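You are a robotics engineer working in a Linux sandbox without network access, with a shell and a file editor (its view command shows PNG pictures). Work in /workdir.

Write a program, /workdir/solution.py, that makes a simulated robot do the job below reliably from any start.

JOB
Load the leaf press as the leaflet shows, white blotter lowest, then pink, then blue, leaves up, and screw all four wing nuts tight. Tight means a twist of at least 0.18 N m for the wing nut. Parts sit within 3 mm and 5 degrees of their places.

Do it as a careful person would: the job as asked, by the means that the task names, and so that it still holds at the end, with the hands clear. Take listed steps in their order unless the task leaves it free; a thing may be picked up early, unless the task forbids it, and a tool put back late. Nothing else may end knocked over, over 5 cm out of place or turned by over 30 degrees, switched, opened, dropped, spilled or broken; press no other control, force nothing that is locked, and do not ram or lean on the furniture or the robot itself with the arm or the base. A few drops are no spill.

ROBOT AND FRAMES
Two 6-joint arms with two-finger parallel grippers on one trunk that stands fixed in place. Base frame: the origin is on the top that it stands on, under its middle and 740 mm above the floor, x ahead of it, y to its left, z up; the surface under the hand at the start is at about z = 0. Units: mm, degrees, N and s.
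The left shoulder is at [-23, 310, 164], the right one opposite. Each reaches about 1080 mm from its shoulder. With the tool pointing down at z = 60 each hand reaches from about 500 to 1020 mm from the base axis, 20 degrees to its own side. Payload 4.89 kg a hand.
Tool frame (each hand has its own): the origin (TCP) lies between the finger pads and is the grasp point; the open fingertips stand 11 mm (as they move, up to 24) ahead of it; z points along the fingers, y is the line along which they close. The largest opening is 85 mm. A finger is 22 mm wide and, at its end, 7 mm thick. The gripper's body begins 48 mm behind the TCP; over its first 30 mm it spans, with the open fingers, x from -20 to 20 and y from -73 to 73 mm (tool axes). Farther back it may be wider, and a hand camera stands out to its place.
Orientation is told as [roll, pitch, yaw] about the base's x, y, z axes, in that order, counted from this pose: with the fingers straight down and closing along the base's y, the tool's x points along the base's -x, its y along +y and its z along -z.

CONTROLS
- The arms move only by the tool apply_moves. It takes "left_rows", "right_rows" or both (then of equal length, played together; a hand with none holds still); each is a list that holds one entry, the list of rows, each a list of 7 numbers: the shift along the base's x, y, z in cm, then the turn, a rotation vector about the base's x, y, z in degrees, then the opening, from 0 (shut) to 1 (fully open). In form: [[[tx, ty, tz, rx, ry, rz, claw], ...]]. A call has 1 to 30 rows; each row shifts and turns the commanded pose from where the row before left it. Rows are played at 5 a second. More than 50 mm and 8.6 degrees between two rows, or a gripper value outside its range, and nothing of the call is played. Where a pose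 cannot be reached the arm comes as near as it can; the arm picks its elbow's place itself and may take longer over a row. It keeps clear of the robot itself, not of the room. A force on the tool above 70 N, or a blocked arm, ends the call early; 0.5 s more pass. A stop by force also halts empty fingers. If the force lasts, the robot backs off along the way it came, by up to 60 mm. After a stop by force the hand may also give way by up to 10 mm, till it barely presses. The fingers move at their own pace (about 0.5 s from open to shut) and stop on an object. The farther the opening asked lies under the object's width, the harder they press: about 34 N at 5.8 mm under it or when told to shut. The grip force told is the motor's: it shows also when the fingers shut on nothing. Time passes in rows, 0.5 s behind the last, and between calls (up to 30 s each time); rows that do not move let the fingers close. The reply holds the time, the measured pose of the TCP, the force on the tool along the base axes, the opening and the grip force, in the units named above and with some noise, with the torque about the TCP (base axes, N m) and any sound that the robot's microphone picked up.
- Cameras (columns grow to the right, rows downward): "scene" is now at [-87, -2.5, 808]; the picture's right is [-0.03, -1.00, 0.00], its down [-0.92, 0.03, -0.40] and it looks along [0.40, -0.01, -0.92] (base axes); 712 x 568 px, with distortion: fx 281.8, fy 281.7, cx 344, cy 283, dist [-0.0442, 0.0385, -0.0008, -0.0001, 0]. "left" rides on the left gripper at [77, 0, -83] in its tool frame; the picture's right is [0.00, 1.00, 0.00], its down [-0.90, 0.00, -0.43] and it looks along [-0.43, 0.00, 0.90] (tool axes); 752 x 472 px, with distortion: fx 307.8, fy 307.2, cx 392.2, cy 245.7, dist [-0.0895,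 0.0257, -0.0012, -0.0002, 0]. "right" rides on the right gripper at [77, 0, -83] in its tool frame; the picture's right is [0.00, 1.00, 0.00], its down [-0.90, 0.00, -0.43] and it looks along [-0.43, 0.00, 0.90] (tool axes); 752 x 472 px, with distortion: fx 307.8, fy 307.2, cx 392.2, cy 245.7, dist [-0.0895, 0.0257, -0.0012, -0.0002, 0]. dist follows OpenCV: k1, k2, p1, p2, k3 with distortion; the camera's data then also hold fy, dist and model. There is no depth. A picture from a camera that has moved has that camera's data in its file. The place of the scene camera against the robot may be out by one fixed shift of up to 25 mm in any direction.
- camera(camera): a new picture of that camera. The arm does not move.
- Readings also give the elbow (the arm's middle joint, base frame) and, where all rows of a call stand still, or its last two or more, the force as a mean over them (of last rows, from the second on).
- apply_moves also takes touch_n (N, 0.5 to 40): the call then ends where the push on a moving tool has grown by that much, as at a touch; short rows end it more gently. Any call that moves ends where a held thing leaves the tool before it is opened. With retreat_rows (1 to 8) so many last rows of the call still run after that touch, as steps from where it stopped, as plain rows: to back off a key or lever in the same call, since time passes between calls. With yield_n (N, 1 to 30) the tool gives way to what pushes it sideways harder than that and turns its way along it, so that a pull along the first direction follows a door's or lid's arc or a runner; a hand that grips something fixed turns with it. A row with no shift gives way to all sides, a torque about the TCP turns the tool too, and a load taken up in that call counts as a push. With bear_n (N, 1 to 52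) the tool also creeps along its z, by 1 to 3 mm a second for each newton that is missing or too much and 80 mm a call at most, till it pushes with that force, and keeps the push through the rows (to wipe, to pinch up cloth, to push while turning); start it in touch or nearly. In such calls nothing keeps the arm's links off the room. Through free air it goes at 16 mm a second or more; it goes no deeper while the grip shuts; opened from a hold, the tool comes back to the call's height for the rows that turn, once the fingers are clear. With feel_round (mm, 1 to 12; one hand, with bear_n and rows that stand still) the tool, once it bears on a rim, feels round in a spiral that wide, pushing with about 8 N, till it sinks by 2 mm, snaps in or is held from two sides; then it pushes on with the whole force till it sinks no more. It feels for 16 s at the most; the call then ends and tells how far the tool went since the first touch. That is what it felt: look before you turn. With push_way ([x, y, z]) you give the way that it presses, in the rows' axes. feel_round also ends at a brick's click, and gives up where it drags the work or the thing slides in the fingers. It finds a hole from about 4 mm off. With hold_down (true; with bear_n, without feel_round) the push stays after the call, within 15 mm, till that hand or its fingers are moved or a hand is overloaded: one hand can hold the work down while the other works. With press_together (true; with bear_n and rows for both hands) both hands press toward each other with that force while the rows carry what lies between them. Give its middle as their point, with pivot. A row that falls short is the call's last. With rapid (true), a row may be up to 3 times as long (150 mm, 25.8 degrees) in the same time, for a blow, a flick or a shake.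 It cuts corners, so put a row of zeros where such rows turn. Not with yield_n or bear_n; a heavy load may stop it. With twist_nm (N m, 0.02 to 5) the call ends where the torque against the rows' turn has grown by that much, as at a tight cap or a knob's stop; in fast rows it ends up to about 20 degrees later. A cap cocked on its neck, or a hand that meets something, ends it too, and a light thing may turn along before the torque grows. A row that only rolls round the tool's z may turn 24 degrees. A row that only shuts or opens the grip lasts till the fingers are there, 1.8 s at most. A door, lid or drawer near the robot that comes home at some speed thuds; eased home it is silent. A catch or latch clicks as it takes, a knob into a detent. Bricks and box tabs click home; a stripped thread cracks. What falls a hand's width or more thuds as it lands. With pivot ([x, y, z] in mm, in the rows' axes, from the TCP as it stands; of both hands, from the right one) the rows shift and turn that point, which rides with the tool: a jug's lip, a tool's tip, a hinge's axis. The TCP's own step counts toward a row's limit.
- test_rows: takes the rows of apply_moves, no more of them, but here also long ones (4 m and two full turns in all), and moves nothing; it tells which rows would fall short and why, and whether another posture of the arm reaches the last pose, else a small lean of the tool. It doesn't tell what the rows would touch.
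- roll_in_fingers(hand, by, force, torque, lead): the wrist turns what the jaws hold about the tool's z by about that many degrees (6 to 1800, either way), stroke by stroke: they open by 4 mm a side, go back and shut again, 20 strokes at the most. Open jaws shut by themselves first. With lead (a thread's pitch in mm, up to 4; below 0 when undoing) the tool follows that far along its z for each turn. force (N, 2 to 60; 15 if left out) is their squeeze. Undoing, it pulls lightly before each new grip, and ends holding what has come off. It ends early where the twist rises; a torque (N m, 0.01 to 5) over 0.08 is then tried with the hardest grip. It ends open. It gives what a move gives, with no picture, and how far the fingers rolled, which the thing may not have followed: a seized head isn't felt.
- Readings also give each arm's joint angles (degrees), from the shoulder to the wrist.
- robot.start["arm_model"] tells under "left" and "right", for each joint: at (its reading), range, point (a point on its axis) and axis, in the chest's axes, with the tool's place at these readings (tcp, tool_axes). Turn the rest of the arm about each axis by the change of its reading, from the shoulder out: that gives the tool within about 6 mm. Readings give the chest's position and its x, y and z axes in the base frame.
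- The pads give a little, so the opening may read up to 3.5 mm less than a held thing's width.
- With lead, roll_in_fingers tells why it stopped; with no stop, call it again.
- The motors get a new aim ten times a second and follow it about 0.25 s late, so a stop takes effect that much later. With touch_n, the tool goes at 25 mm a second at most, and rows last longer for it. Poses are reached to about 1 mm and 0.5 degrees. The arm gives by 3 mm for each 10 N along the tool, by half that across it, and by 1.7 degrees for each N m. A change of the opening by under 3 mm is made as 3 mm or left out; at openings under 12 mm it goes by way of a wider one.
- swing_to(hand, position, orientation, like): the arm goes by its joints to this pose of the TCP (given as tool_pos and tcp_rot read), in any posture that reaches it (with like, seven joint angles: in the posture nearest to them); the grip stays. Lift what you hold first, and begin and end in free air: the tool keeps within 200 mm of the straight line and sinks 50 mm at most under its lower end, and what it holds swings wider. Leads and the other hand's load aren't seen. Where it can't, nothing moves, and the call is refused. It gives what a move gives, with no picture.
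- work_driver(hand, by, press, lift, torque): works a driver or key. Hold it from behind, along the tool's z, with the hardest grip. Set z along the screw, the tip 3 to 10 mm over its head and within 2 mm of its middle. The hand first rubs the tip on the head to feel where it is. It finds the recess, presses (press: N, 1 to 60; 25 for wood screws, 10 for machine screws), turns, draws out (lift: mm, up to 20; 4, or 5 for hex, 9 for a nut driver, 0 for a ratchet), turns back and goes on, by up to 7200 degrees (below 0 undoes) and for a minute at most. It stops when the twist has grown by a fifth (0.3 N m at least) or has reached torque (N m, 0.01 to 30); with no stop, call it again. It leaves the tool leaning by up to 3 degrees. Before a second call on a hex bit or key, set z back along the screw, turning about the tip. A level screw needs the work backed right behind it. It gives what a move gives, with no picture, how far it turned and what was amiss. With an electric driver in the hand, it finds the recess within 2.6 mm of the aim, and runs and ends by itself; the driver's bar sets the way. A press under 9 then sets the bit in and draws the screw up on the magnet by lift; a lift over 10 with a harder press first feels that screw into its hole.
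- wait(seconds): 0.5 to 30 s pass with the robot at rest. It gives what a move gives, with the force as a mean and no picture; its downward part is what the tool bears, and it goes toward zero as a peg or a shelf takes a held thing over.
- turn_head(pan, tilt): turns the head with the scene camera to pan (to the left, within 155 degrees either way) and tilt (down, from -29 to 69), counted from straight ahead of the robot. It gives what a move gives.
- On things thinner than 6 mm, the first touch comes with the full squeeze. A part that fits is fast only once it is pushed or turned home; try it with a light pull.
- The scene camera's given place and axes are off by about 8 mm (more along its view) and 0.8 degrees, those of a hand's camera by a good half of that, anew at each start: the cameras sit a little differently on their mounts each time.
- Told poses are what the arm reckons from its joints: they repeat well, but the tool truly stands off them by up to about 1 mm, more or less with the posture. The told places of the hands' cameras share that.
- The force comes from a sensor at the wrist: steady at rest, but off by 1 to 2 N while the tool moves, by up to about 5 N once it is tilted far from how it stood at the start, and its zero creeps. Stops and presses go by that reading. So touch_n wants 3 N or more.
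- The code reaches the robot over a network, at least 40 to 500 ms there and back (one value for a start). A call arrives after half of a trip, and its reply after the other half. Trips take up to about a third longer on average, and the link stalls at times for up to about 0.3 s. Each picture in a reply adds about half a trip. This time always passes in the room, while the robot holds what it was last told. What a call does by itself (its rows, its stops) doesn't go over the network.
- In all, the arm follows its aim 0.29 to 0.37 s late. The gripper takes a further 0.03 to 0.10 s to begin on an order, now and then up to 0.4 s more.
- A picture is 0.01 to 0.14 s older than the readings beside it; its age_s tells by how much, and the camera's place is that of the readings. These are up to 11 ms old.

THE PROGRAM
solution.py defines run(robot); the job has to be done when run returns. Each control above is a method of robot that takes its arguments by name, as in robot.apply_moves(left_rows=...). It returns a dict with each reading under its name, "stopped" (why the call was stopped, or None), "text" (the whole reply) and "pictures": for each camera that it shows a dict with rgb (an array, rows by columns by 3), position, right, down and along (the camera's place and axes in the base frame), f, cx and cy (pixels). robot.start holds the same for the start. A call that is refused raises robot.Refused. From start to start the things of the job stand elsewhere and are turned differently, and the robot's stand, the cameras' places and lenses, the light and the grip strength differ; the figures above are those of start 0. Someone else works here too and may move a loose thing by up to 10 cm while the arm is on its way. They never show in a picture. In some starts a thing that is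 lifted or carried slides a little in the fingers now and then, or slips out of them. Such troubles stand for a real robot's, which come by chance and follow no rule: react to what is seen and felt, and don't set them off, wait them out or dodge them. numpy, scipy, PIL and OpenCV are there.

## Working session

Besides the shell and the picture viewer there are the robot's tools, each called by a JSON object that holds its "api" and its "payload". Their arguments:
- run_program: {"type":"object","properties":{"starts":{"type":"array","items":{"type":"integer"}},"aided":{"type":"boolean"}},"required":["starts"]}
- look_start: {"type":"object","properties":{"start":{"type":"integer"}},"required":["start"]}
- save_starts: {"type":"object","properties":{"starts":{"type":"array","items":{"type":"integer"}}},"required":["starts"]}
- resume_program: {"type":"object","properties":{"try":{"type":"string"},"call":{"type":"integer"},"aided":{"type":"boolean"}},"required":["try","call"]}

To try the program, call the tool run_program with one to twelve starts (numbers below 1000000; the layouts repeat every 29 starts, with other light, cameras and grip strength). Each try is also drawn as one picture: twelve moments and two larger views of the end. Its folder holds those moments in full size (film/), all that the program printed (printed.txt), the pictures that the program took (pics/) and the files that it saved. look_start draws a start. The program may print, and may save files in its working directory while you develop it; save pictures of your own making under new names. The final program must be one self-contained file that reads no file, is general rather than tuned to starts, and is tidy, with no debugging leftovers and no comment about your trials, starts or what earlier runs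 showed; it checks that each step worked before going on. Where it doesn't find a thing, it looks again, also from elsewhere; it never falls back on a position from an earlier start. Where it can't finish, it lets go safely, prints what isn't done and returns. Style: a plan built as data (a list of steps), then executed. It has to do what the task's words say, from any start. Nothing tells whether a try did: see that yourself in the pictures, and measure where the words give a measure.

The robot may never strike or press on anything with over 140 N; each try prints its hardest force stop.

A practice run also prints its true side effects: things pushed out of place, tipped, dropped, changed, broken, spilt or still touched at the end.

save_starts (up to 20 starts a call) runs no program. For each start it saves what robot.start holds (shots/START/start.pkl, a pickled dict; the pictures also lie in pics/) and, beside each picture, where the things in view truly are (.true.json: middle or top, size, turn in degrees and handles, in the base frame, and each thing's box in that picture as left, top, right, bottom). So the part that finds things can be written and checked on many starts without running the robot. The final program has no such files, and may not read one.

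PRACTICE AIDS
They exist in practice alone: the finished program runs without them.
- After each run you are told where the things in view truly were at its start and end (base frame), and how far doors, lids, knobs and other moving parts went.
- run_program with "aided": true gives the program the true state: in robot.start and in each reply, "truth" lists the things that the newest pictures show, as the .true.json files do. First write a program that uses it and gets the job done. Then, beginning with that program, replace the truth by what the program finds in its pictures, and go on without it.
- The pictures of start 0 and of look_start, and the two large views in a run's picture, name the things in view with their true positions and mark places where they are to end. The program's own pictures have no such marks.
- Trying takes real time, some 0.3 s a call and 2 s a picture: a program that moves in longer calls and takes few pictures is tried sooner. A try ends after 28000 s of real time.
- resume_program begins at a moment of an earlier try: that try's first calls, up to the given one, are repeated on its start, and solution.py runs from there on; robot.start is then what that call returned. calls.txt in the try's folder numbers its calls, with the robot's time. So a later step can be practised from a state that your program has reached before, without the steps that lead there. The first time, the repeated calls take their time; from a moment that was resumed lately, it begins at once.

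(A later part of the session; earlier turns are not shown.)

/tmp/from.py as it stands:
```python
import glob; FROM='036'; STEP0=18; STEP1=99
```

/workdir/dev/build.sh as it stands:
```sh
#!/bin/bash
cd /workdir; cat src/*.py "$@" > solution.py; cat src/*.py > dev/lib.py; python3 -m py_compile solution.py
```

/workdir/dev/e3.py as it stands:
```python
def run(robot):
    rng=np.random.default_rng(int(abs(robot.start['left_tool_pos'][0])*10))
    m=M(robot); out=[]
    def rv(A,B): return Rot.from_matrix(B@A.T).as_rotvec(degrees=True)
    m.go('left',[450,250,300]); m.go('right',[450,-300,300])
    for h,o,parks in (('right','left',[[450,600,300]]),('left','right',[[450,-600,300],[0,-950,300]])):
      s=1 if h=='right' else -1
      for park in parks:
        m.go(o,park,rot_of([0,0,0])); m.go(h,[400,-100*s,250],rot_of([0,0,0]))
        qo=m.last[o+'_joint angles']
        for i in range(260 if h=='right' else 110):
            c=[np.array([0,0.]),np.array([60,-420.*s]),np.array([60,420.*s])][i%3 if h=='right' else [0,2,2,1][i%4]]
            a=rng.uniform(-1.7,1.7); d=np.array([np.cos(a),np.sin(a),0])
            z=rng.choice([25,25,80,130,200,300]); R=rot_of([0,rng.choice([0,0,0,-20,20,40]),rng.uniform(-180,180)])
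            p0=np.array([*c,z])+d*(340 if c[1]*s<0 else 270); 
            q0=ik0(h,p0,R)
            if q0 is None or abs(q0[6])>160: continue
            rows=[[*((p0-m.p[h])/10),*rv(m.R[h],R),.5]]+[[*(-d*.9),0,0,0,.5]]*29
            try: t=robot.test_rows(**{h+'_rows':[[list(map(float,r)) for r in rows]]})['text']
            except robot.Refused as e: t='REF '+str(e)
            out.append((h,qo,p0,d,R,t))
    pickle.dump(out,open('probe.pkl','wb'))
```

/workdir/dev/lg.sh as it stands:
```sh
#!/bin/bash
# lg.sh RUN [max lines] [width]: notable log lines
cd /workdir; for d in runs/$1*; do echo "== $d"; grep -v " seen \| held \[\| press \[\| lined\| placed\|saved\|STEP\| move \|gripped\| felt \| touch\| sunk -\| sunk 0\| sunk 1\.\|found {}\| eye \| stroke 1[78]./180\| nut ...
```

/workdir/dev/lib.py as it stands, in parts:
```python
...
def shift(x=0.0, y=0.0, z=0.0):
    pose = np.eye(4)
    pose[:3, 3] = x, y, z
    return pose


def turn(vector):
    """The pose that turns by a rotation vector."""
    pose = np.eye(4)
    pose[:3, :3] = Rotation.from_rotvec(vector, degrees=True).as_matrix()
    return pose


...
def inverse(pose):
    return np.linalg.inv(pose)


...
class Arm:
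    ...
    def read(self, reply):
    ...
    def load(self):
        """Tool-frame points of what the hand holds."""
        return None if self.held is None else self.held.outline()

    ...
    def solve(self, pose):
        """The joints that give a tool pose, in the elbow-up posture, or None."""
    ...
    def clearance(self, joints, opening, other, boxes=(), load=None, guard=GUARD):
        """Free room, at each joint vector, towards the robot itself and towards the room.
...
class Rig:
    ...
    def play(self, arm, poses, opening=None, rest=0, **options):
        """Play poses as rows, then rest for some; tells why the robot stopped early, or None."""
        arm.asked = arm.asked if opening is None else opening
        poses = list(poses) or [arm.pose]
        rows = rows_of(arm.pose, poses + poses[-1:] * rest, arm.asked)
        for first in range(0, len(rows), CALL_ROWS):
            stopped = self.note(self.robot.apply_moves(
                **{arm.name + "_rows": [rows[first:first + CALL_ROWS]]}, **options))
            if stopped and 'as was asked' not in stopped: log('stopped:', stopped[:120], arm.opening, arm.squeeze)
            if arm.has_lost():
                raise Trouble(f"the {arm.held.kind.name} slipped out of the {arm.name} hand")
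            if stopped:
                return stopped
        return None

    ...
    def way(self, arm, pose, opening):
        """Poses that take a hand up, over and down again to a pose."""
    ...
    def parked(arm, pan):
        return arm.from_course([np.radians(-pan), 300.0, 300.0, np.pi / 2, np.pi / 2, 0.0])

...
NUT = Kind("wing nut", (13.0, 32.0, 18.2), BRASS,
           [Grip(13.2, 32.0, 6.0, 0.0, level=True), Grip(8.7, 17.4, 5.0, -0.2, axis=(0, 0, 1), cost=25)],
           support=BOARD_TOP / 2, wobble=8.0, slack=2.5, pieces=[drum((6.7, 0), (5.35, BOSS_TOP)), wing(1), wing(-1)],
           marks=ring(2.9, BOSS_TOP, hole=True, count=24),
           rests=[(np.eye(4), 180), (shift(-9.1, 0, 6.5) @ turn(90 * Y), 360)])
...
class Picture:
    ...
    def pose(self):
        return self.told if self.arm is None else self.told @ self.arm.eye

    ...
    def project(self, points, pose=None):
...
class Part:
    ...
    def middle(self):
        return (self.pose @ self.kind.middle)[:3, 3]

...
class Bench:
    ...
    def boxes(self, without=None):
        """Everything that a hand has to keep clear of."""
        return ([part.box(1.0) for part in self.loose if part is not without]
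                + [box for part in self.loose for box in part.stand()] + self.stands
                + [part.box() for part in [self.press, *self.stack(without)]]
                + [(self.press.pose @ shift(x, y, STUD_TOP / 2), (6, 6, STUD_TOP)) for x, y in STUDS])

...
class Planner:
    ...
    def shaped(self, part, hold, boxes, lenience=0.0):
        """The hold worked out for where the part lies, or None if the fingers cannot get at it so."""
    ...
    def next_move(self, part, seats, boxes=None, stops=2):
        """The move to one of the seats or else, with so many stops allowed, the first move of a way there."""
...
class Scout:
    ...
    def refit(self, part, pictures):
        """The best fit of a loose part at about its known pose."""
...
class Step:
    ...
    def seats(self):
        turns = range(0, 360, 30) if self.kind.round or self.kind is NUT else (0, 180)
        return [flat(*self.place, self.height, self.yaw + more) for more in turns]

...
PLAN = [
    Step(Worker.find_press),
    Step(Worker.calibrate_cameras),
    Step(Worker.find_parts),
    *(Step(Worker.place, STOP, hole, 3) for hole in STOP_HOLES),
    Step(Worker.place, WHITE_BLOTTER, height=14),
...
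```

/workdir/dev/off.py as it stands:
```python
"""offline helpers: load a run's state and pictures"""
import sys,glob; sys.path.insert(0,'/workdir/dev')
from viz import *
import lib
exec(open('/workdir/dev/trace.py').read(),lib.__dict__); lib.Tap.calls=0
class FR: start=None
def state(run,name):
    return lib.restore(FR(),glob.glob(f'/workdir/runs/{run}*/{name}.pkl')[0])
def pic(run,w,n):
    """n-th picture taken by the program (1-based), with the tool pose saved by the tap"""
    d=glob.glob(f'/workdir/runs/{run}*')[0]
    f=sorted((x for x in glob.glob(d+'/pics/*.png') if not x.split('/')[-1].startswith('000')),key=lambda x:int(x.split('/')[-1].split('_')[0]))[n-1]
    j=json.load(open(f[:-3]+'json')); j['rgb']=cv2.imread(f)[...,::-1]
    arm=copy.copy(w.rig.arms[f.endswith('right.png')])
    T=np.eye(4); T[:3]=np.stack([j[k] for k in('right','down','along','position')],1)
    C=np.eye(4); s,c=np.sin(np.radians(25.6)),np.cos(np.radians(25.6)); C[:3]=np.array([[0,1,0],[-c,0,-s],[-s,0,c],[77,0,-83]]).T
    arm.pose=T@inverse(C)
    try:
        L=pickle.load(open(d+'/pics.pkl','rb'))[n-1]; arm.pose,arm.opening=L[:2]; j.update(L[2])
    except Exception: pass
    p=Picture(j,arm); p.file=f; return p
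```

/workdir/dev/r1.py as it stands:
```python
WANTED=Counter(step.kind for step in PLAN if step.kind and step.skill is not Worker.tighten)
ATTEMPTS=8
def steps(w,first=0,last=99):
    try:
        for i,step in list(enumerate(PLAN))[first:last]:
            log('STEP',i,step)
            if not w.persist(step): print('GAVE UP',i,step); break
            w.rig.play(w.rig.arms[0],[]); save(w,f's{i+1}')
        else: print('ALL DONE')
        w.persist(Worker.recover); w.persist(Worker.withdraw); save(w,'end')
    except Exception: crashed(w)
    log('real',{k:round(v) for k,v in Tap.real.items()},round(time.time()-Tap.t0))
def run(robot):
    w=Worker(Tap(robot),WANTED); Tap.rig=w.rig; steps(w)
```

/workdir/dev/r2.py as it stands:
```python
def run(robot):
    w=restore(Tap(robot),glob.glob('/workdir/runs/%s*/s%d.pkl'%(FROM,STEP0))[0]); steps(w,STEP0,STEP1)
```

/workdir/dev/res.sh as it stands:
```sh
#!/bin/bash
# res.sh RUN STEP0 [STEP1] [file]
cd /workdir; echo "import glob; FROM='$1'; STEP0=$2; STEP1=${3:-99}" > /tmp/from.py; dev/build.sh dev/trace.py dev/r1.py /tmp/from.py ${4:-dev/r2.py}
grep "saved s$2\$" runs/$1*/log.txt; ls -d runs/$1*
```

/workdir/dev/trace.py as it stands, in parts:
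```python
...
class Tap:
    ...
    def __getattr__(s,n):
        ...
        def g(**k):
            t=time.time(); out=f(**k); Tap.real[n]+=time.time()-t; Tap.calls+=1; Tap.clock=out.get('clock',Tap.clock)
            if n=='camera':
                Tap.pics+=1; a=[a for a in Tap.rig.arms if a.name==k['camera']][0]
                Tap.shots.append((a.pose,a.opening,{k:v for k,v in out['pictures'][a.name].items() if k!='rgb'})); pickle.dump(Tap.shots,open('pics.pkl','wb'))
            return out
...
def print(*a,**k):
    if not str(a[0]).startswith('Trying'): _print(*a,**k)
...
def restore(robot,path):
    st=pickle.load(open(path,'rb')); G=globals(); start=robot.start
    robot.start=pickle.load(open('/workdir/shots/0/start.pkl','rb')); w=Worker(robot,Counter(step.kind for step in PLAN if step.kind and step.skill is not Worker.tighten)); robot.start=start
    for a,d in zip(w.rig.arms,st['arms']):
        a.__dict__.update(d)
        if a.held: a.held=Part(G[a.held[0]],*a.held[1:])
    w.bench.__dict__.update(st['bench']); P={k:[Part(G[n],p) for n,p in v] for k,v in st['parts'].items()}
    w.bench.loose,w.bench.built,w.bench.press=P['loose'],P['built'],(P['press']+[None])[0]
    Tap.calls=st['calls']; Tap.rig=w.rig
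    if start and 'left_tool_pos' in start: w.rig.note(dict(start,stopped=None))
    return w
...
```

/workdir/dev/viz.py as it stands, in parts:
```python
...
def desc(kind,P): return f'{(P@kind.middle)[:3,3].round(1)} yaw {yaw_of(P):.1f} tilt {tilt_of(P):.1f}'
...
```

View /workdir/runs/037_start4/film.png

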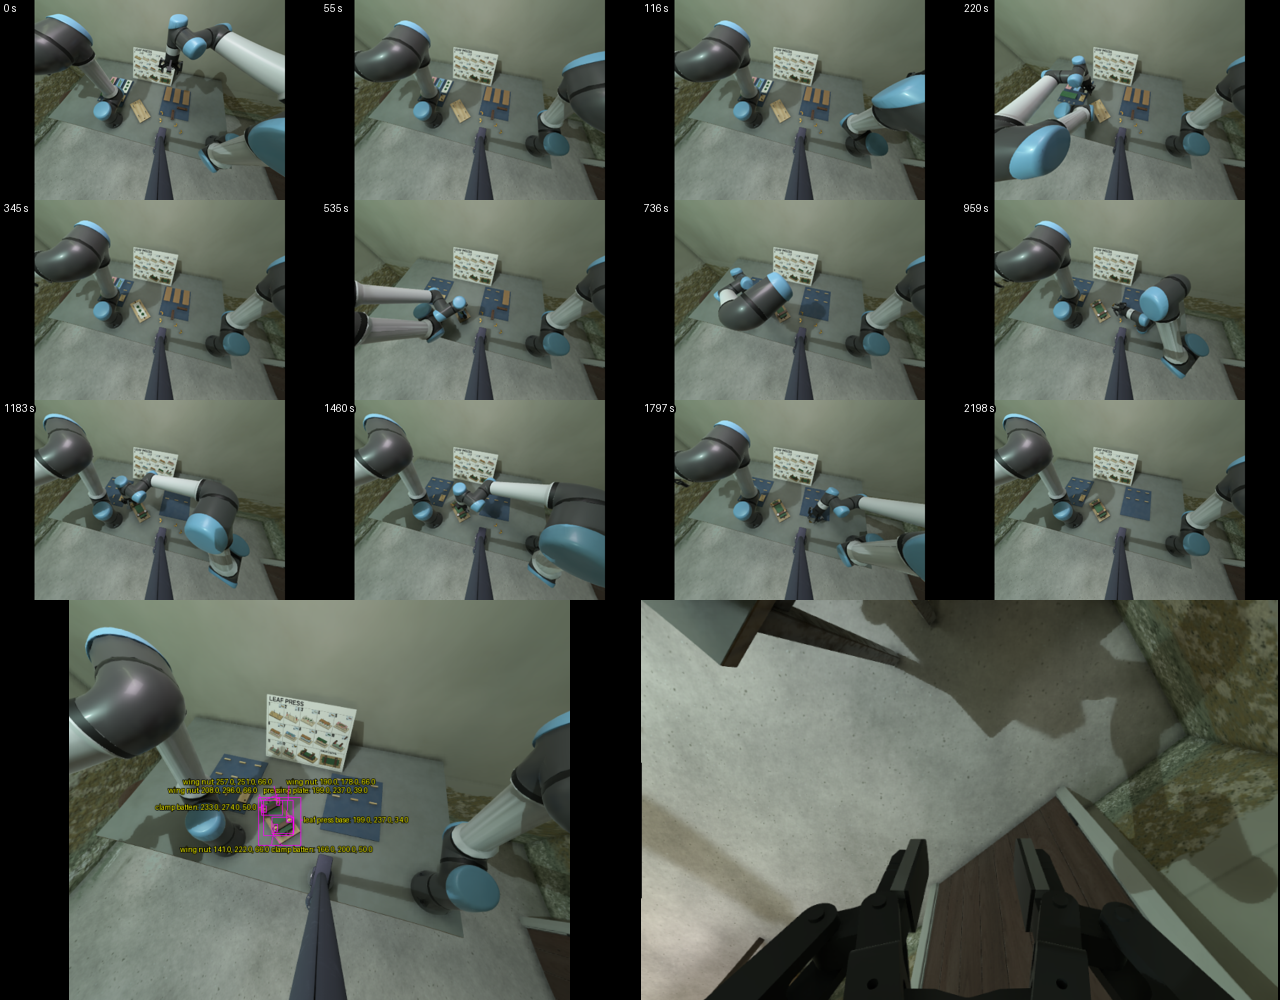

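```bash
cd /workdir; wc -l runs/037_start4/calls.txt; for n in 617 618 619 620 621 622 1115 1116 1117 1150 1151 1152 1153; do grep -E "^ *$n[ :.]" runs/037_start4/calls.txt | cut -c1-600; done; grep -n "^61[2-9] \|^62[0-8] \|^111[1-9] \|^114[4-9] \|^115[0-9] " runs/037_start4/log.txt | cut -c1-300
```

```text
1371 runs/037_start4/calls.txt
617 952.4 s apply_moves
618 952.5 s test_rows
619 959.1 s apply_moves
620 960.4 s apply_moves
621 967.8 s apply_moves
622 971.5 s apply_moves
1115 1762.6 s test_rows
1116 1768.3 s apply_moves
1117 1769.8 s apply_moves
1150 1822.7 s test_rows
1151 1829.3 s apply_moves
1152 1830.5 s apply_moves
1153 1832.0 s apply_moves
10:612 p4 seen 2 [219.9 34. 13.6] yaw -47.3 tilt 114.0 q 0.78 s 1.00 c 0.98
11:616 p4 gripped 32.0 19.9 [1.4 0.9 1.9] [0.4 0.5 0.1] False
12:619 p4 stopped: stopped in row 26 (right hand): the arm was blocked (forearm on something outside); the commanded pose is now the measur 32.0 19.8
13:619 p4 TROUBLE the right hand was stopped in row 26 (right hand): the arm was blocked (forearm on something outside); the commanded pose is now the measured one
14:622 p4 stopped: stopped in row 12 (right hand): the arm was blocked (forearm on something outside); the commanded pose is now the measur 32.0 19.8
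15:622 p4 touch [1.2 -2.3 54.3] [-0.2 2.7 0.2]
16:628 p5 candidate wing nut 0.96 [244.4 89.7 4.6] yaw 177.6 tilt 87.6
17:628 p5 move [244.4 89.7 4.6] yaw 177.6 tilt 87.6 left -40 True False
151:1111 p48 seen 2 [114.8 -195.4 5.3] yaw -88.2 tilt 100.3 q 0.58 s 1.00 c 0.99
152:1113 p48 gripped 32.0 20.0 [0.6 0.8 0.5] [0.5 0. 0.1] False
153:1116 p48 stopped: stopped in row 26 (right hand): the force on the tool passed its limit at 70 N (the readings are from after the stop); t 32.0 20.2
154:1116 p48 TROUBLE the right hand was stopped in row 26 (right hand): the force on the tool passed its limit at 70 N (the readings are from after the stop); the commanded pose is now the measured one
155:1119 p48 touch [0.9 0.5 24.2] [-0.5 1.5 -1.3]
164:1144 p54 seen 2 [162.3 -51.7 6.] yaw 152.2 tilt 117.6 q 0.84 s 1.00 c 0.94
165:1148 p54 gripped 32.0 19.8 [-0.1 0.7 -1.6] [-0. -0.5 -0.2] False
166:1152 p54 stopped: stopped in row 3 (right hand): the force on the tool passed its limit at 70 N (the readings are from after the stop); th 32.0 20.1
167:1152 p54 TROUBLE the right hand was stopped in row 3 (right hand): the force on the tool passed its limit at 70 N (the readings are from after the stop); the commanded pose is now the measured one
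168:1155 p54 touch [-0.3 0.5 41.7] [-0.4 1.3 -0.7]
```

```bash
cd /workdir && ls runs/037_start4/film; python3 - <<'E'
import re
s=open('dev/trace.py').read()
s=s.replace("            if n=='camera':","""            if n=='apply_moves':
                with open('moves.pkl','ab') as f: pickle.dump((Tap.calls,k,[a.pose for a in Tap.rig.arms],{x:out[x] for x in out if x not in('pictures','text','truth')}),f)
            if n=='camera':""")
open('dev/trace.py','w').write(s)
E
dev/res.sh 036 18 19
```

```text
00_0s.png
01_55s.png
02_116s.png
03_220s.png
04_345s.png
05_535s.png
06_736s.png
07_959s.png
08_1183s.png
09_1460s.png
10_1797s.png
11_2198s.png
588 p123 901s saved s18
runs/036_start4
```

{"api": "resume_program", "payload": {"try": "036_start4", "call": 588}}

```text
start 4: the program ran to its end; ended at 901 s after 0 calls; force stops 0; side effects: none; picture: runs/038_start4/film.png
truly, at the start (base frame, mm): leaf press base middle [194.0, 229.0, 34.0], turned -134.0 degrees; end stop middle [293.0, 443.0, 29.0], turned -91.0 degrees; end stop middle [249.0, 420.0, 29.0], turned -91.0 degrees; ivy blotter middle [411.0, 440.0, 16.0], turned -1.0 degrees; drying card middle [425.0, -158.0, 16.0], turned 0.0 degrees; fern blotter middle [414.0, 616.0, 16.0], turned -1.0 degrees; drying card middle [425.0, 18.0, 16.0], turned 0.0 degrees; willow blotter middle [413.0, 528.0, 16.0], turned -1.0 degrees; drying card middle [425.0, -70.0, 16.0], turned 0.0 degrees; pressing plate middle [271.0, 571.0, 19.0], turned -91.0 degrees; clamp batten middle [224.0, -60.0, 12.0], turned -178.0 degrees; clamp batten middle [301.0, -134.0, 12.0], turned -90.0 degrees; wide washer middle [204.0, 635.0, 15.0], turned -91.0 degrees; wide washer middle [203.0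, 585.0, 15.0], turned -91.0 degrees; wide washer middle [203.0, 535.0, 15.0], turned -91.0 degrees; wide washer middle [202.0, 485.0, 15.0], turned -91.0 degrees
truly, at the end (base frame, mm): leaf press base middle [194.0, 229.0, 34.0], turned -134.0 degrees; end stop middle [134.0, 167.0, 25.0], turned -46.0 degrees; end stop middle [255.0, 291.0, 25.0], turned -44.0 degrees; ivy blotter middle [194.0, 229.0, 15.0], turned -134.0 degrees; fern blotter middle [195.0, 229.0, 22.0], turned 46.0 degrees; willow blotter middle [194.0, 229.0, 29.0], turned 46.0 degrees; pressing plate middle [195.0, 228.0, 39.0], turned 46.0 degrees; clamp batten middle [230.0, 264.0, 49.0], turned -44.0 degrees; clamp batten middle [159.0, 193.0, 49.0], turned -44.0 degrees; wide washer middle [136.0, 216.0, 56.0], turned -175.0 degrees; wide washer middle [252.0, 242.0, 56.0], turned -173.0 degrees; wide washer middle [183.0, 170.0, 56.0], turned 80.0 degrees; wide washer middle [205.0, 288.0, 56.0], turned 167.0 degrees; wing nut middle [151.0, 31.0, 7.0], turned -165.0 degrees; wing nut middle [97.0, -148.0, 7.0], turned 161.0 degrees; wing nut middle [217.0, 33.0, 12.0], turned -141.0 degrees
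UnboundLocalError("cannot access local variable 'f' where it is not associated with a value") @ __call__:2035 run_down:1941 place:1880 choose:1711 gets_to:1723 way:456 agrees:442 g:2083
```

```bash
cd /workdir && sed -i "s/with open('moves.pkl','ab') as f: pickle.dump((Tap.calls,k,\(.*\)),f)/with open('moves.pkl','ab') as h: pickle.dump((Tap.calls,k,\1),h)/" dev/trace.py; grep -n moves.pkl dev/trace.py; dev/res.sh 036 18 19
```

```text
14:                with open('moves.pkl','ab') as h: pickle.dump((Tap.calls,k,[a.pose for a in Tap.rig.arms],{x:out[x] for x in out if x not in('pictures','text','truth')}),h)
588 p123 901s saved s18
runs/036_start4
```

{"api": "resume_program", "payload": {"try": "036_start4", "call": 588}}

```text
start 4: the program ran to its end; ended at 1187 s after 169 calls; force stops 0; side effects: none; picture: runs/039_start4/film.png
truly, at the start (base frame, mm): leaf press base middle [194.0, 229.0, 34.0], turned -134.0 degrees; end stop middle [293.0, 443.0, 29.0], turned -91.0 degrees; end stop middle [249.0, 420.0, 29.0], turned -91.0 degrees; ivy blotter middle [411.0, 440.0, 16.0], turned -1.0 degrees; drying card middle [425.0, -158.0, 16.0], turned 0.0 degrees; fern blotter middle [414.0, 616.0, 16.0], turned -1.0 degrees; drying card middle [425.0, 18.0, 16.0], turned 0.0 degrees; willow blotter middle [413.0, 528.0, 16.0], turned -1.0 degrees; drying card middle [425.0, -70.0, 16.0], turned 0.0 degrees; pressing plate middle [271.0, 571.0, 19.0], turned -91.0 degrees; clamp batten middle [224.0, -60.0, 12.0], turned -178.0 degrees; clamp batten middle [301.0, -134.0, 12.0], turned -90.0 degrees; wide washer middle [204.0, 635.0, 15.0], turned -91.0 degrees; wide washer middle [203.0, 585.0, 15.0], turned -91.0 degrees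; wide washer middle [203.0, 535.0, 15.0], turned -91.0 degrees; wide washer middle [202.0, 485.0, 15.0], turned -91.0 degrees
truly, at the end (base frame, mm): leaf press base middle [195.0, 231.0, 34.0], turned -134.0 degrees; end stop middle [135.0, 169.0, 25.0], turned -47.0 degrees; end stop middle [256.0, 292.0, 25.0], turned -44.0 degrees; ivy blotter middle [195.0, 231.0, 16.0], turned -134.0 degrees; drying card middle [195.0, 231.0, 33.0], turned 46.0 degrees; fern blotter middle [196.0, 231.0, 23.0], turned 46.0 degrees; drying card middle [195.0, 232.0, 19.0], turned 46.0 degrees; willow blotter middle [195.0, 231.0, 29.0], turned 46.0 degrees; drying card middle [195.0, 232.0, 26.0], turned 45.0 degrees; pressing plate middle [196.0, 231.0, 39.0], turned 46.0 degrees; clamp batten middle [231.0, 266.0, 50.0], turned -44.0 degrees; clamp batten middle [160.0, 195.0, 50.0], turned -44.0 degrees; wide washer middle [137.0, 218.0, 57.0], turned -175.0 degrees; wide washer middle [253.0, 244.0, 57.0], turned -174.0 degrees; wide washer middle [183.0, 172.0, 57.0], turned 80.0 degrees; wide washer middle [206.0, 289.0, 56.0], turned 166.0 degrees
ALL DONE
```

View /workdir/runs/037_start4/film/07_959s.png

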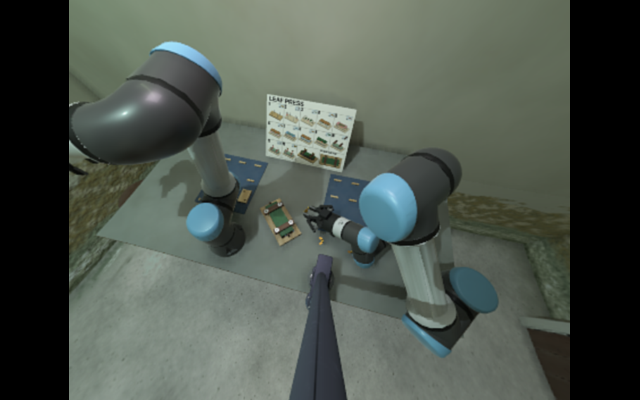

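```bash
cd /workdir && dev/lg.sh 039; cat >> dev/off.py <<'E'
def moves(run):
    out=[]
    with open(glob.glob(f'/workdir/runs/{run}*/moves.pkl')[0],'rb') as h:
        while True:
            try: out.append(pickle.load(h))
            except EOFError: return out
def replay(m,w):
    n,k,poses,out=m; i=int('right_rows' in k); arm=w.rig.arms[i]; P=poses[i]; L=[]
    for r in k[arm.name+'_rows'][0]:
        Q=turn(np.array(r[3:6]))@P; Q[:3,3]=P[:3,3]+10*np.array(r[:3]); P=Q; L.append(P)
    return arm,L
E
cat > /tmp/t1.py <<'E'
from off import *
w=state('036','s18')
for m in moves('039'):
    if m[3]['stopped'] and 'as was asked' not in m[3]['stopped']:
        arm,L=replay(m,w); print(m[0],m[3]['stopped'][:80],m[3][arm.name+'_joint angles'],m[3][arm.name+'_tool_pos'])
        for j,P in enumerate(L): print(j+1,P[:3,3],P[:3,2].round(2).tolist(),arm.solve(P))
E
dev/py /tmp/t1.py | head -70
```

```text
== runs/039_start4
592 p1 TROUBLE the wing nut is not where it was
656 p12 stroke 120/120 tip 74.8 2.8 [-3.1 -2.3 11.5] 0.05 False 
751 p15 stroke 106/180 tip 69.5 3.2 [0.1 2.1 -0.2] -0.12 True 
757 p15 real {'test_rows': 5, 'apply_moves': 149, 'camera': 11} 185
753 p15 1175s saved s19
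751 stopped in row 9 (right hand): the torque grew by the amount asked; the commande [67.7, 37.2, 0.0, 77.9, 115.1, 90.0, -23.5] [206.5, 289.5, 94.4]
1 [207.  290.1  94.6] [-0.0, 0.0, -1.0] [  67.6   37.2   77.9  115.2   89.9 -114.2]
2 [207.  290.1  94.6] [-0.0, 0.0, -1.0] [ 67.6  37.2  77.9 115.2  89.9 -99.2]
3 [207.  290.1  94.6] [-0.0, 0.0, -1.0] [ 67.6  37.2  77.9 115.2  89.9 -84.2]
4 [207.  290.1  94.6] [-0.0, 0.0, -1.0] [ 67.6  37.2  77.9 115.2  89.9 -69.2]
5 [207.  290.1  94.6] [-0.0, 0.0, -1.0] [ 67.6  37.2  77.9 115.2  89.9 -54.2]
6 [207.  290.1  94.6] [-0.0, 0.0, -1.0] [ 67.6  37.2  77.9 115.2  89.9 -39.2]
7 [207.  290.1  94.6] [-0.0, 0.0, -1.0] [ 67.6  37.2  77.9 115.2  89.9 -24.2]
8 [207.  290.1  94.6] [-0.0, 0.0, -1.0] [ 67.6  37.2  77.9 115.2  89.9  -9.2]
9 [207.  290.1  94.6] [-0.0, 0.0, -1.0] [ 67.6  37.2  77.9 115.2  89.9   5.8]
10 [207.  290.1  94.6] [-0.0, 0.0, -1.0] [ 67.6  37.2  77.9 115.2  89.9  20.8]
11 [207.  290.1  94.6] [-0.0, 0.0, -1.0] [ 67.6  37.2  77.9 115.2  89.9  35.8]
12 [207.  290.1  94.6] [-0.0, 0.0, -1.0] [ 67.6  37.2  77.9 115.2  89.9  50.8]
13 [207.  290.1  94.6] [-0.0, 0.0, -1.0] [ 67.6  37.2  77.9 115.2  89.9  50.8]
```

```bash
cd /workdir && cat > /tmp/t1.py <<'E'
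from off import *
w=state('036','s18'); rig=w.rig; L,R=rig.arms
rig.agrees=lambda *a: True
p1,p2,p3,p4=[pic('037',w,n) for n in (1,2,3,4)]
nut=min(w.bench.loose,key=lambda p:np.linalg.norm(p.middle()[:2]-(217,33)))
nut.pose=w.scout.refit(nut,[p1]).pose; nut.pose=w.scout.refit(nut,[p1,p2]).pose; print(lib.desc(NUT,nut.pose), nut.pose[:3,:3].round(2).tolist())
L.parking=None; R.parking=100
mv=w.planner.next_move(nut,PLAN[18].seats()); print(mv.hold.arm.name,mv.hold.lean,lib.desc(NUT,mv.target))
nut.pose=w.scout.refit(nut,[p3]).pose; nut.pose=w.scout.refit(nut,[p3,p4]).pose; print(lib.desc(NUT,nut.pose), nut.pose[:3,:3].round(2).tolist())
h=w.planner.shaped(nut,mv.hold,w.bench.boxes(nut),1)
R.pose=shift(z=16)@nut.pose@h.tool; R.joints=R.solve(R.pose); R.opening=32; R.held=Part(NUT,inverse(h.tool),32); L.joints=rig.parked(L,100)
goal=shift(z=15)@mv.target@h.tool
print(p4.tool[:3,3],p4.tool[:3,2],R.pose[:3,3],R.pose[:3,2].round(2).tolist())
for j,P in enumerate(rig.way(R,goal,32)):
    q=R.solve(P); own,free,rad=R.clearance(q,32,None)
    print(j+1,P[:3,3],P[:3,2].round(2).tolist(),q,own,free.min().round(0))
E
dev/py /tmp/t1.py | head -70
```

```text
[216.8  32.5  12.6] yaw 35.9 tilt 90.9 [[0.24, -0.74, -0.63], [0.17, -0.6, 0.78], [-0.96, -0.29, -0.02]]
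right 50 [250.  120.    9.1] yaw 60.0 tilt 0.0
[219.9  34.   13.6] yaw -47.3 tilt 114.0 [[0.28, -0.84, -0.46], [-0.3, -0.53, 0.79], [-0.91, -0.08, -0.41]]
[213.5  45.9  55.1] [ 0.4 -0.7 -0.6] [212.4  46.3  46.1] [0.41, -0.65, -0.64]
1 [212.4  46.3  82.2] [0.41, -0.65, -0.64] [ 72.7  30.4  95.7  88.5 125.7 -37. ] [60.4] 60.0
2 [212.4  46.3 109.4] [0.41, -0.65, -0.64] [ 72.7  28.4  94.3  85.  125.7 -37. ] [71.8] 87.0
3 [212.4  46.3 109.4] [0.41, -0.65, -0.64] [ 72.7  28.4  94.3  85.  125.7 -37. ] [71.8] 87.0
4 [214.2  49.1 110.7] [0.38, -0.6, -0.71] [ 71.6  26.1  96.4  90.2 123.2 -35.4] [75.7] 87.0
5 [216.4  53.3 112.1] [0.35, -0.54, -0.77] [ 70.5  23.9  98.5  95.5 120.8 -33.8] [80.5] 86.0
6 [219.1  58.7 113.5] [0.33, -0.47, -0.82] [ 69.4  21.8 100.6 101.  118.3 -32.2] [86.] 86.0
7 [222.1  65.1 114.8] [0.31, -0.39, -0.87] [ 68.3  19.9 102.8 106.8 115.8 -30.6] [85.2] 86.0
8 [225.5  72.2 116.2] [0.3, -0.31, -0.9] [ 67.2  18.1 105.1 112.8 113.4 -29. ] [83.5] 87.0
9 [229.2  79.7 117.5] [0.29, -0.22, -0.93] [ 66.1  16.6 107.5 119.1 110.9 -27.3] [82.4] 88.0
10 [233.   87.3 118.9] [0.29, -0.13, -0.95] [ 65.   15.2 110.1 125.7 108.5 -25.7] [81.9] 90.0
11 [237.   94.7 120.2] [0.29, -0.03, -0.96] [ 63.9  14.  112.7 132.6 106.  -24.1] [81.9] 92.0
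12 [241.  101.7 121.6] [0.3, 0.06, -0.95] [ 62.8  13.2 115.5 140.  103.6 -22.5] [82.4] 93.0
13 [244.8 107.9 122.9] [0.3, 0.16, -0.94] [ 61.7  12.6 118.4 147.7 101.1 -20.9] [83.4] 94.0
14 [248.8 114.  124.6] [0.32, 0.27, -0.91] [ 60.4  12.3 122.  157.6  98.2 -19. ] [85.1] 95.0
15 [251.9 118.3 126.2] [0.33, 0.38, -0.86] [ 59.1  12.7 125.6 168.2  95.3 -17. ] [87.3] 98.0
16 [253.8 120.4 127.8] [0.35, 0.48, -0.8] [ 57.8  13.8 129.3 179.4  92.3 -15.1] [90.1] 100.0
17 [254.1 120.1 129.5] [0.37, 0.57, -0.73] [ 56.5  15.7 132.8 191.4  89.4 -13.2] [93.5] 103.0
18 [252.5 117.1 131.1] [0.38, 0.66, -0.65] [ 55.2  18.5 136.2 204.2  86.4 -11.2] [89.] 107.0
19 [248.6 111.4 132.7] [0.39, 0.73, -0.56] [ 53.8  22.4 139.3 217.7  83.5  -9.3] [79.7] 97.0
20 [242.2 102.9 134.3] [0.4, 0.79, -0.46] [ 52.5  27.4 142.  231.9  80.5  -7.4] [76.3] 84.0
21 [240.9 101.2 134.6] [0.4, 0.8, -0.44] [ 52.3  28.3 142.4 234.3  80.1  -7. ] [76.3] 82.0
22 [240.9 101.2 134.6] [0.4, 0.8, -0.44] [ 52.3  28.3 142.4 234.3  80.1  -7. ] [76.3] 82.0
23 [240.9 101.2  96.8] [0.4, 0.8, -0.44] [ 52.3  36.6 141.7 241.9  80.1  -7. ] [68.4] 44.0
24 [240.9 101.2  58.9] [0.4, 0.8, -0.44] [ 52.3  44.7 140.3 248.5  80.1  -7. ] [60.6] 6.0
25 [240.9 101.2  30.6] [0.4, 0.8, -0.44] [ 52.3  50.5 138.7 252.8  80.1  -7. ] [55.3] -22.0
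```

```bash
cd /workdir && grep -n "gripped\|touch" runs/037_start4/log.txt | cut -c1-150; grep -v " press \[\|stroke" runs/039_start4/log.txt | cut -c1-150 | head -32; cat > /tmp/t1.py <<'E'
from off import *
w=state('036','s18')
def crop(p,c,r=45):
    u,v=np.int32(p.project(np.array(c,float))); im=cv2.copyMakeBorder(np.uint8(p.rgb),r,r,r,r,0)
    return cv2.resize(im[v:v+2*r,u:u+2*r],None,fx=3,fy=3,interpolation=cv2.INTER_CUBIC)
ims=[crop(pic('037',w,n),c) for n,c in ((1,(217,33,12)),(2,(217,33,12)),(3,(220,34,12)),(4,(220,34,12)),(47,(115,-195,6)),(48,(115,-195,6)),(49,(161,-51,6)),(50,(161,-51,6)),(51,(161,-51,6)),(52,(161,-51,6)),(53,(161,-51,6)),(54,(161,-51,6)))]
cv2.imwrite('view/a.png',np.vstack([np.hstack(ims[k:k+4]) for k in (0,4,8)])[...,::-1])
E
dev/py /tmp/t1.py
```

```text
5:598 p2 touch [0.1 0.2 2.3] [-0.4 1.1 2.1]
6:599 p2 gripped 26.9 0.8 [-0.2 2.1 4.9] [-0. 0.4 -0.1] True
11:616 p4 gripped 32.0 19.9 [1.4 0.9 1.9] [0.4 0.5 0.1] False
15:622 p4 touch [1.2 -2.3 54.3] [-0.2 2.7 0.2]
20:641 p7 touch [-0.1 -0.1 2.5] [-0.9 0.8 1.5]
21:642 p7 gripped 31.5 19.6 [-1. 1.4 4.6] [0. -0.1 -0.4] True
26:664 p10 gripped 32.0 19.9 [-0.2 1. -0.9] [-0.8 0.2 -0.4] False
33:679 p13 touch [-0.4 0.4 2.8] [0. 2.5 -0.4]
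63:799 p20 gripped 32.0 19.8 [1. 0.4 0.2] [0.2 -0.1 0.2] False
68:819 p23 gripped 32.0 20.1 [0.2 1.2 -0.6] [0.2 0.4 0.1] False
75:831 p26 touch [-0.1 0. 3.4] [1.3 0.9 -0.7]
105:951 p33 gripped 32.0 20.0 [1.3 1. -0.7] [0.1 0.8 -0.2] False
107:958 p34 touch [0.1 0.4 0.1] [0.5 1.5 -1.3]
111:970 p36 gripped 32.0 19.7 [0.1 1.3 -1.5] [0.1 -0.3 -0.] False
118:982 p39 touch [0. 0. 4.2] [-0.1 1.3 -1.]
152:1113 p48 gripped 32.0 20.0 [0.6 0.8 0.5] [0.5 0. 0.1] False
155:1119 p48 touch [0.9 0.5 24.2] [-0.5 1.5 -1.3]
165:1148 p54 gripped 32.0 19.8 [-0.1 0.7 -1.6] [-0. -0.5 -0.2] False
168:1155 p54 touch [-0.3 0.5 41.7] [-0.4 1.3 -0.7]
173:1170 p57 gripped 32.0 19.7 [-0.2 0.2 -0.7] [-0. -0.1 0.3] False
179:1180 p59 touch [-0.3 0.1 -1.2] [0. 0.2 -2.]
181:1182 p60 touch [0. 0.1 3.3] [0.1 0.6 -1.3]
588 p0 STEP 18 run down: wing nut at (50.0, 33.0), 63 mm up
588 p0 move [220.3 32.4 9.5] yaw 128.3 tilt 85.7 left -25 False False
592 p1 seen 1 [219.7 31.4 8.9] yaw 114.7 tilt 69.0 q 0.50 s 1.00 c 0.59
592 p1 TROUBLE the wing nut is not where it was
595 p2 candidate wing nut 0.84 [216.9 32.3 13.7] yaw 127.7 tilt 89.5
595 p2 move [216.9 32.3 13.7] yaw 127.7 tilt 89.5 right -32 False False
602 p3 seen 1 [216.6 32.6 11.9] yaw 38.0 tilt 90.1 q 0.93 s 1.00 c 0.98
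605 p4 seen 2 [216.6 33.3 12.9] yaw 36.1 tilt 90.8 q 0.88 s 1.00 c 0.98
608 p4 touch [-0.3 0. 2.7] [0.1 1.8 1.1]
609 p4 gripped 31.3 19.4 [-0.8 2.2 3.4] [0.3 -0.1 -0.2] True
613 p5 held [1. -0.1 0.1 0. 1.2 -1.6] 0.98 [1.5 -0. 1.2 0. 1.8 -1.5] 0.95
618 p5 move [250. 120. 9.1] yaw 90.0 tilt 0.0 right 0 False True
623 p6 seen 1 [249.1 121. 10.5] yaw 86.9 tilt 1.3 q 0.93 s 1.00 c 0.97
626 p7 seen 2 [249.3 121.1 9.9] yaw 87.0 tilt 1.0 q 0.87 s 1.00 c 0.97
629 p7 gripped 32.0 19.9 [0.3 0.8 -0.7] [0.3 0.6 -0.3] False
635 p8 held [0. -0.2 0.2 -0.1 -1.3 0.6] 0.94 [-0.5 -0.1 0.9 -0.1 -1.9 0.7] 0.94
638 p9 held [-0.3 -0.1 0.2 -0.1 -0.2 -0.] 0.98 [-0.9 -0. 1.1 -0.1 -0.8 -0.] 0.97
640 p9 lined [0.1 -0.1 0.2] [1.2 -0.4 -0.2]
643 p10 held [-0.7 0.4 0.2 -0.2 0.6 -0.1] 0.94 [-1.1 0.4 0.7 -0.2 0.3 -0.1] 0.94
644 p10 touch [0. 0. 4.] [0.5 1.4 -0.5]
644 p10 sunk 1.0 drop 0.0
648 p11 placed [49.5 33.5 73.4] yaw -0.0 tilt 0.7 q 0.99 s 1.00 c 0.95
651 p12 nut 63.0 [49.8 32.8 63.9] yaw -1 tilt 1 t 0.83
682 p13 nut 61.6 [50.4 32.7 62.3] yaw 0 tilt 1 t 0.85
713 p14 nut 59.9 [50.3 32.8 60.] yaw -0 tilt 1 t 0.85
745 p15 nut 58.0 [50.3 32.7 58.] yaw -1 tilt 1 t 0.87
751 p15 stopped: stopped in row 9 (right hand): the torque grew by the amount asked; the commanded pose is now the measured one 3.2 36.3
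753 p15 1175s saved s19
757 p15 1187s saved end
757 p15 real {'test_rows': 5, 'apply_moves': 149, 'camera': 11} 185
```

View /workdir/view/a.png

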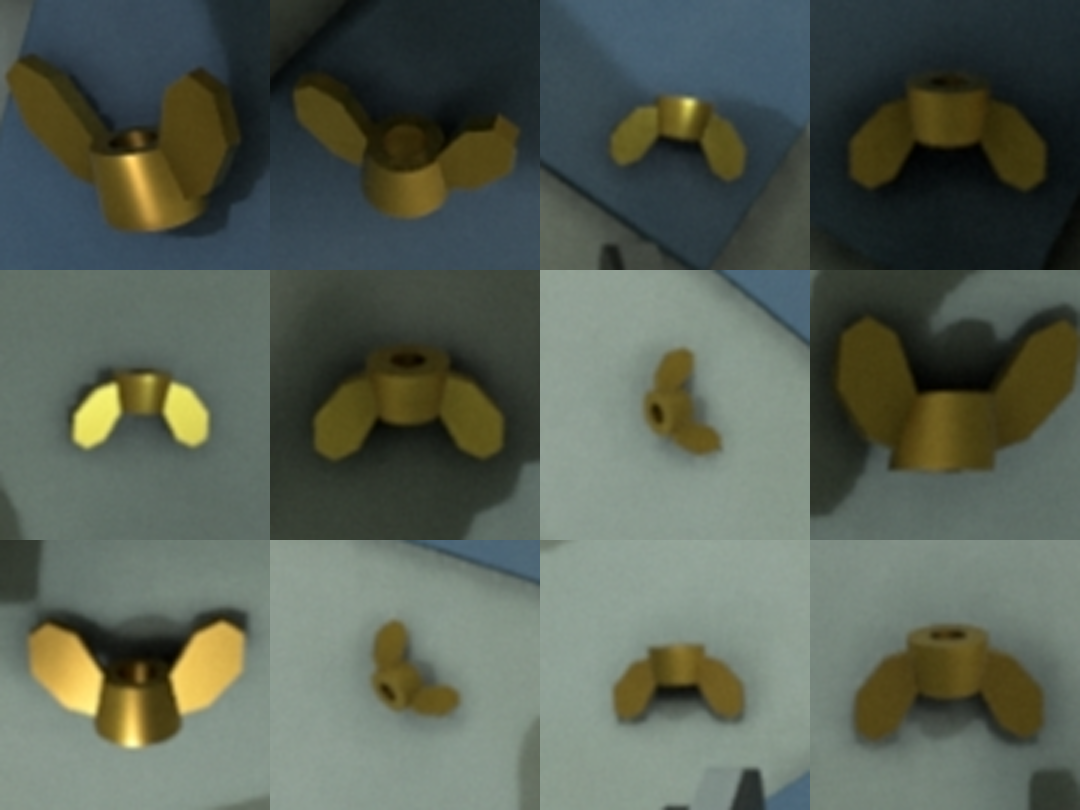

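```bash
cd /workdir && grep -n "^133[2-9] \|^134[01] " runs/037_start4/log.txt | cut -c1-150; nproc; cat > solution.py <<'E'
import time
def run(robot):
    t=time.time()
    for _ in range(2): robot.wait(seconds=30)
    print(t%10000,time.time()%10000)
E
```

```text
230:1332 p70 stopped: stopped in row 29 (right hand): the torque grew by the amount asked; the commanded pose is now the measured one 3.2 36.1
231:1332 p70 stroke 82/84 tip 67.1 3.2 [0.3 0.8 -0.3] 0.13 True 
232:1334 p71 press [198. 237. 7.4] yaw 47.3 tilt 0.0 q 0.97 s 0.17 c 0.93
233:1338 p72 press [198.1 236.8 7.2] yaw 47.3 tilt 0.0 q 1.00 s 0.43 c 0.96
234:1341 p73 nut 58.0 [50.1 -32.7 62.2] yaw 0 tilt 1 t 0.87
2
```

{"api": "run_program", "payload": {"starts": [4,3], "aided": true}}

```text
start 4: the program ran to its end; ended at 61 s after 2 calls; force stops 0; side effects: none; picture: runs/040_start4/film.png
truly, at the start (base frame, mm): leaf press base middle [194.0, 229.0, 34.0], turned -134.0 degrees; end stop middle [293.0, 443.0, 29.0], turned -91.0 degrees; end stop middle [249.0, 420.0, 29.0], turned -91.0 degrees; ivy blotter middle [411.0, 440.0, 16.0], turned -1.0 degrees; drying card middle [425.0, -158.0, 16.0], turned 0.0 degrees; fern blotter middle [414.0, 616.0, 16.0], turned -1.0 degrees; drying card middle [425.0, 18.0, 16.0], turned 0.0 degrees; willow blotter middle [413.0, 528.0, 16.0], turned -1.0 degrees; drying card middle [425.0, -70.0, 16.0], turned 0.0 degrees; pressing plate middle [271.0, 571.0, 19.0], turned -91.0 degrees; clamp batten middle [224.0, -60.0, 12.0], turned -178.0 degrees; clamp batten middle [301.0, -134.0, 12.0], turned -90.0 degrees; wide washer middle [204.0, 635.0, 15.0], turned -91.0 degrees; wide washer middle [203.0, 585.0, 15.0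], turned -91.0 degrees; wide washer middle [203.0, 535.0, 15.0], turned -91.0 degrees; wide washer middle [202.0, 485.0, 15.0], turned -91.0 degrees
truly, at the end (base frame, mm): leaf press base middle [194.0, 229.0, 34.0], turned -134.0 degrees; end stop middle [293.0, 443.0, 29.0], turned -91.0 degrees; end stop middle [249.0, 420.0, 29.0], turned -91.0 degrees; ivy blotter middle [411.0, 440.0, 16.0], turned -1.0 degrees; drying card middle [425.0, -158.0, 16.0], turned 0.0 degrees; fern blotter middle [414.0, 616.0, 16.0], turned -1.0 degrees; drying card middle [425.0, 18.0, 16.0], turned 0.0 degrees; willow blotter middle [413.0, 528.0, 16.0], turned -1.0 degrees; drying card middle [425.0, -70.0, 16.0], turned 0.0 degrees; pressing plate middle [271.0, 571.0, 19.0], turned -91.0 degrees; clamp batten middle [224.0, -60.0, 12.0], turned -178.0 degrees; clamp batten middle [301.0, -134.0, 12.0], turned -90.0 degrees; wide washer middle [204.0, 635.0, 15.0], turned -91.0 degrees; wide washer middle [203.0, 585.0, 15.0], turned -91.0 degrees; wide washer middle [203.0, 535.0, 15.0], turned -91.0 degrees; wide washer middle [202.0, 485.0, 15.0], turned -91.0 degrees
8687.399311304092 8698.161456823349

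start 3: the program ran to its end; ended at 62 s after 2 calls; force stops 0; side effects: none; picture: runs/040_start3/film.png
truly, at the start (base frame, mm): leaf press base middle [346.0, 243.0, 34.0], turned 87.0 degrees; end stop middle [293.0, 476.0, 29.0], turned -86.0 degrees; end stop middle [251.0, 449.0, 29.0], turned -86.0 degrees; ivy blotter middle [411.0, 482.0, 16.0], turned 4.0 degrees; drying card middle [435.0, -154.0, 16.0], turned 0.0 degrees; fern blotter middle [400.0, 658.0, 16.0], turned 4.0 degrees; drying card middle [434.0, 22.0, 16.0], turned 0.0 degrees; willow blotter middle [405.0, 570.0, 16.0], turned 4.0 degrees; drying card middle [434.0, -66.0, 16.0], turned 0.0 degrees; pressing plate middle [261.0, 602.0, 19.0], turned -86.0 degrees; clamp batten middle [268.0, 12.0, 12.0], turned 175.0 degrees; clamp batten middle [124.0, -56.0, 6.0], turned -83.0 degrees; wide washer middle [189.0, 660.0, 15.0], turned -86.0 degrees; wide washer middle [192.0, 611.0, 15.0], turned -86.0 degrees; wide washer middle [196.0, 561.0, 15.0], turned -86.0 degrees; wide washer middle [199.0, 511.0, 15.0], turned -86.0 degrees
truly, at the end (base frame, mm): leaf press base middle [346.0, 243.0, 34.0], turned 87.0 degrees; end stop middle [293.0, 476.0, 29.0], turned -86.0 degrees; end stop middle [251.0, 449.0, 29.0], turned -86.0 degrees; ivy blotter middle [411.0, 482.0, 16.0], turned 4.0 degrees; drying card middle [435.0, -154.0, 16.0], turned 0.0 degrees; fern blotter middle [400.0, 658.0, 16.0], turned 4.0 degrees; drying card middle [434.0, 22.0, 16.0], turned 0.0 degrees; willow blotter middle [405.0, 570.0, 16.0], turned 4.0 degrees; drying card middle [434.0, -66.0, 16.0], turned 0.0 degrees; pressing plate middle [261.0, 602.0,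 19.0], turned -86.0 degrees; clamp batten middle [268.0, 12.0, 12.0], turned 175.0 degrees; clamp batten middle [124.0, -56.0, 6.0], turned -83.0 degrees; wide washer middle [189.0, 660.0, 15.0], turned -86.0 degrees; wide washer middle [192.0, 611.0, 15.0], turned -86.0 degrees; wide washer middle [196.0, 561.0, 15.0], turned -86.0 degrees; wide washer middle [199.0, 511.0, 15.0], turned -86.0 degrees
8687.142680883408 8696.938732624054
```

{"api": "run_program", "payload": {"starts": [2], "aided": true}}

```text
start 2: the program ran to its end; ended at 61 s after 2 calls; force stops 0; side effects: none; picture: runs/041_start2/film.png
truly, at the start (base frame, mm): leaf press base middle [327.0, -71.0, 34.0], turned -55.0 degrees; end stop middle [308.0, 151.0, 29.0], turned -90.0 degrees; end stop middle [264.0, 127.0, 29.0], turned -90.0 degrees; ivy blotter middle [426.0, 149.0, 16.0], turned 0.0 degrees; drying card middle [427.0, -439.0, 16.0], turned -1.0 degrees; fern blotter middle [425.0, 325.0, 16.0], turned 0.0 degrees; drying card middle [428.0, -263.0, 16.0], turned -1.0 degrees; willow blotter middle [426.0, 237.0, 16.0], turned 0.0 degrees; drying card middle [427.0, -351.0, 16.0], turned -1.0 degrees; pressing plate middle [283.0, 279.0, 19.0], turned -90.0 degrees; clamp batten middle [294.0, -466.0, 12.0], turned -91.0 degrees; wide washer middle [215.0, 341.0, 15.0], turned -90.0 degrees; wide washer middle [215.0, 291.0, 15.0], turned -90.0 degrees; wide washer middle [216.0, 241.0, 15.0], turned -90.0 degrees; wide washer middle [216.0, 191.0, 15.0], turned -90.0 degrees; wing nut middle [303.0, -255.0, 13.0], turned 133.0 degrees
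truly, at the end (base frame, mm): leaf press base middle [327.0, -71.0, 34.0], turned -55.0 degrees; end stop middle [308.0, 151.0, 29.0], turned -90.0 degrees; end stop middle [264.0, 127.0, 29.0], turned -90.0 degrees; ivy blotter middle [426.0, 149.0, 16.0], turned 0.0 degrees; drying card middle [427.0, -439.0, 16.0], turned -1.0 degrees; fern blotter middle [425.0, 325.0, 16.0], turned 0.0 degrees; drying card middle [428.0, -263.0, 16.0], turned -1.0 degrees; willow blotter middle [426.0, 237.0, 16.0], turned 0.0 degrees; drying card middle [427.0, -351.0, 16.0], turned -1.0 degrees; pressing plate middle [283.0, 279.0, 19.0], turned -90.0 degrees; clamp batten middle [294.0, -466.0, 12.0], turned -91.0 degrees; wide washer middle [215.0, 341.0, 15.0], turned -90.0 degrees; wide washer middle [215.0, 291.0, 15.0], turned -90.0 degrees; wide washer middle [216.0, 241.0, 15.0], turned -90.0 degrees; wide washer middle [216.0, 191.0, 15.0], turned -90.0 degrees; wing nut middle [303.0, -255.0, 13.0], turned 133.0 degrees
8710.98612499237 8722.568056106567
```

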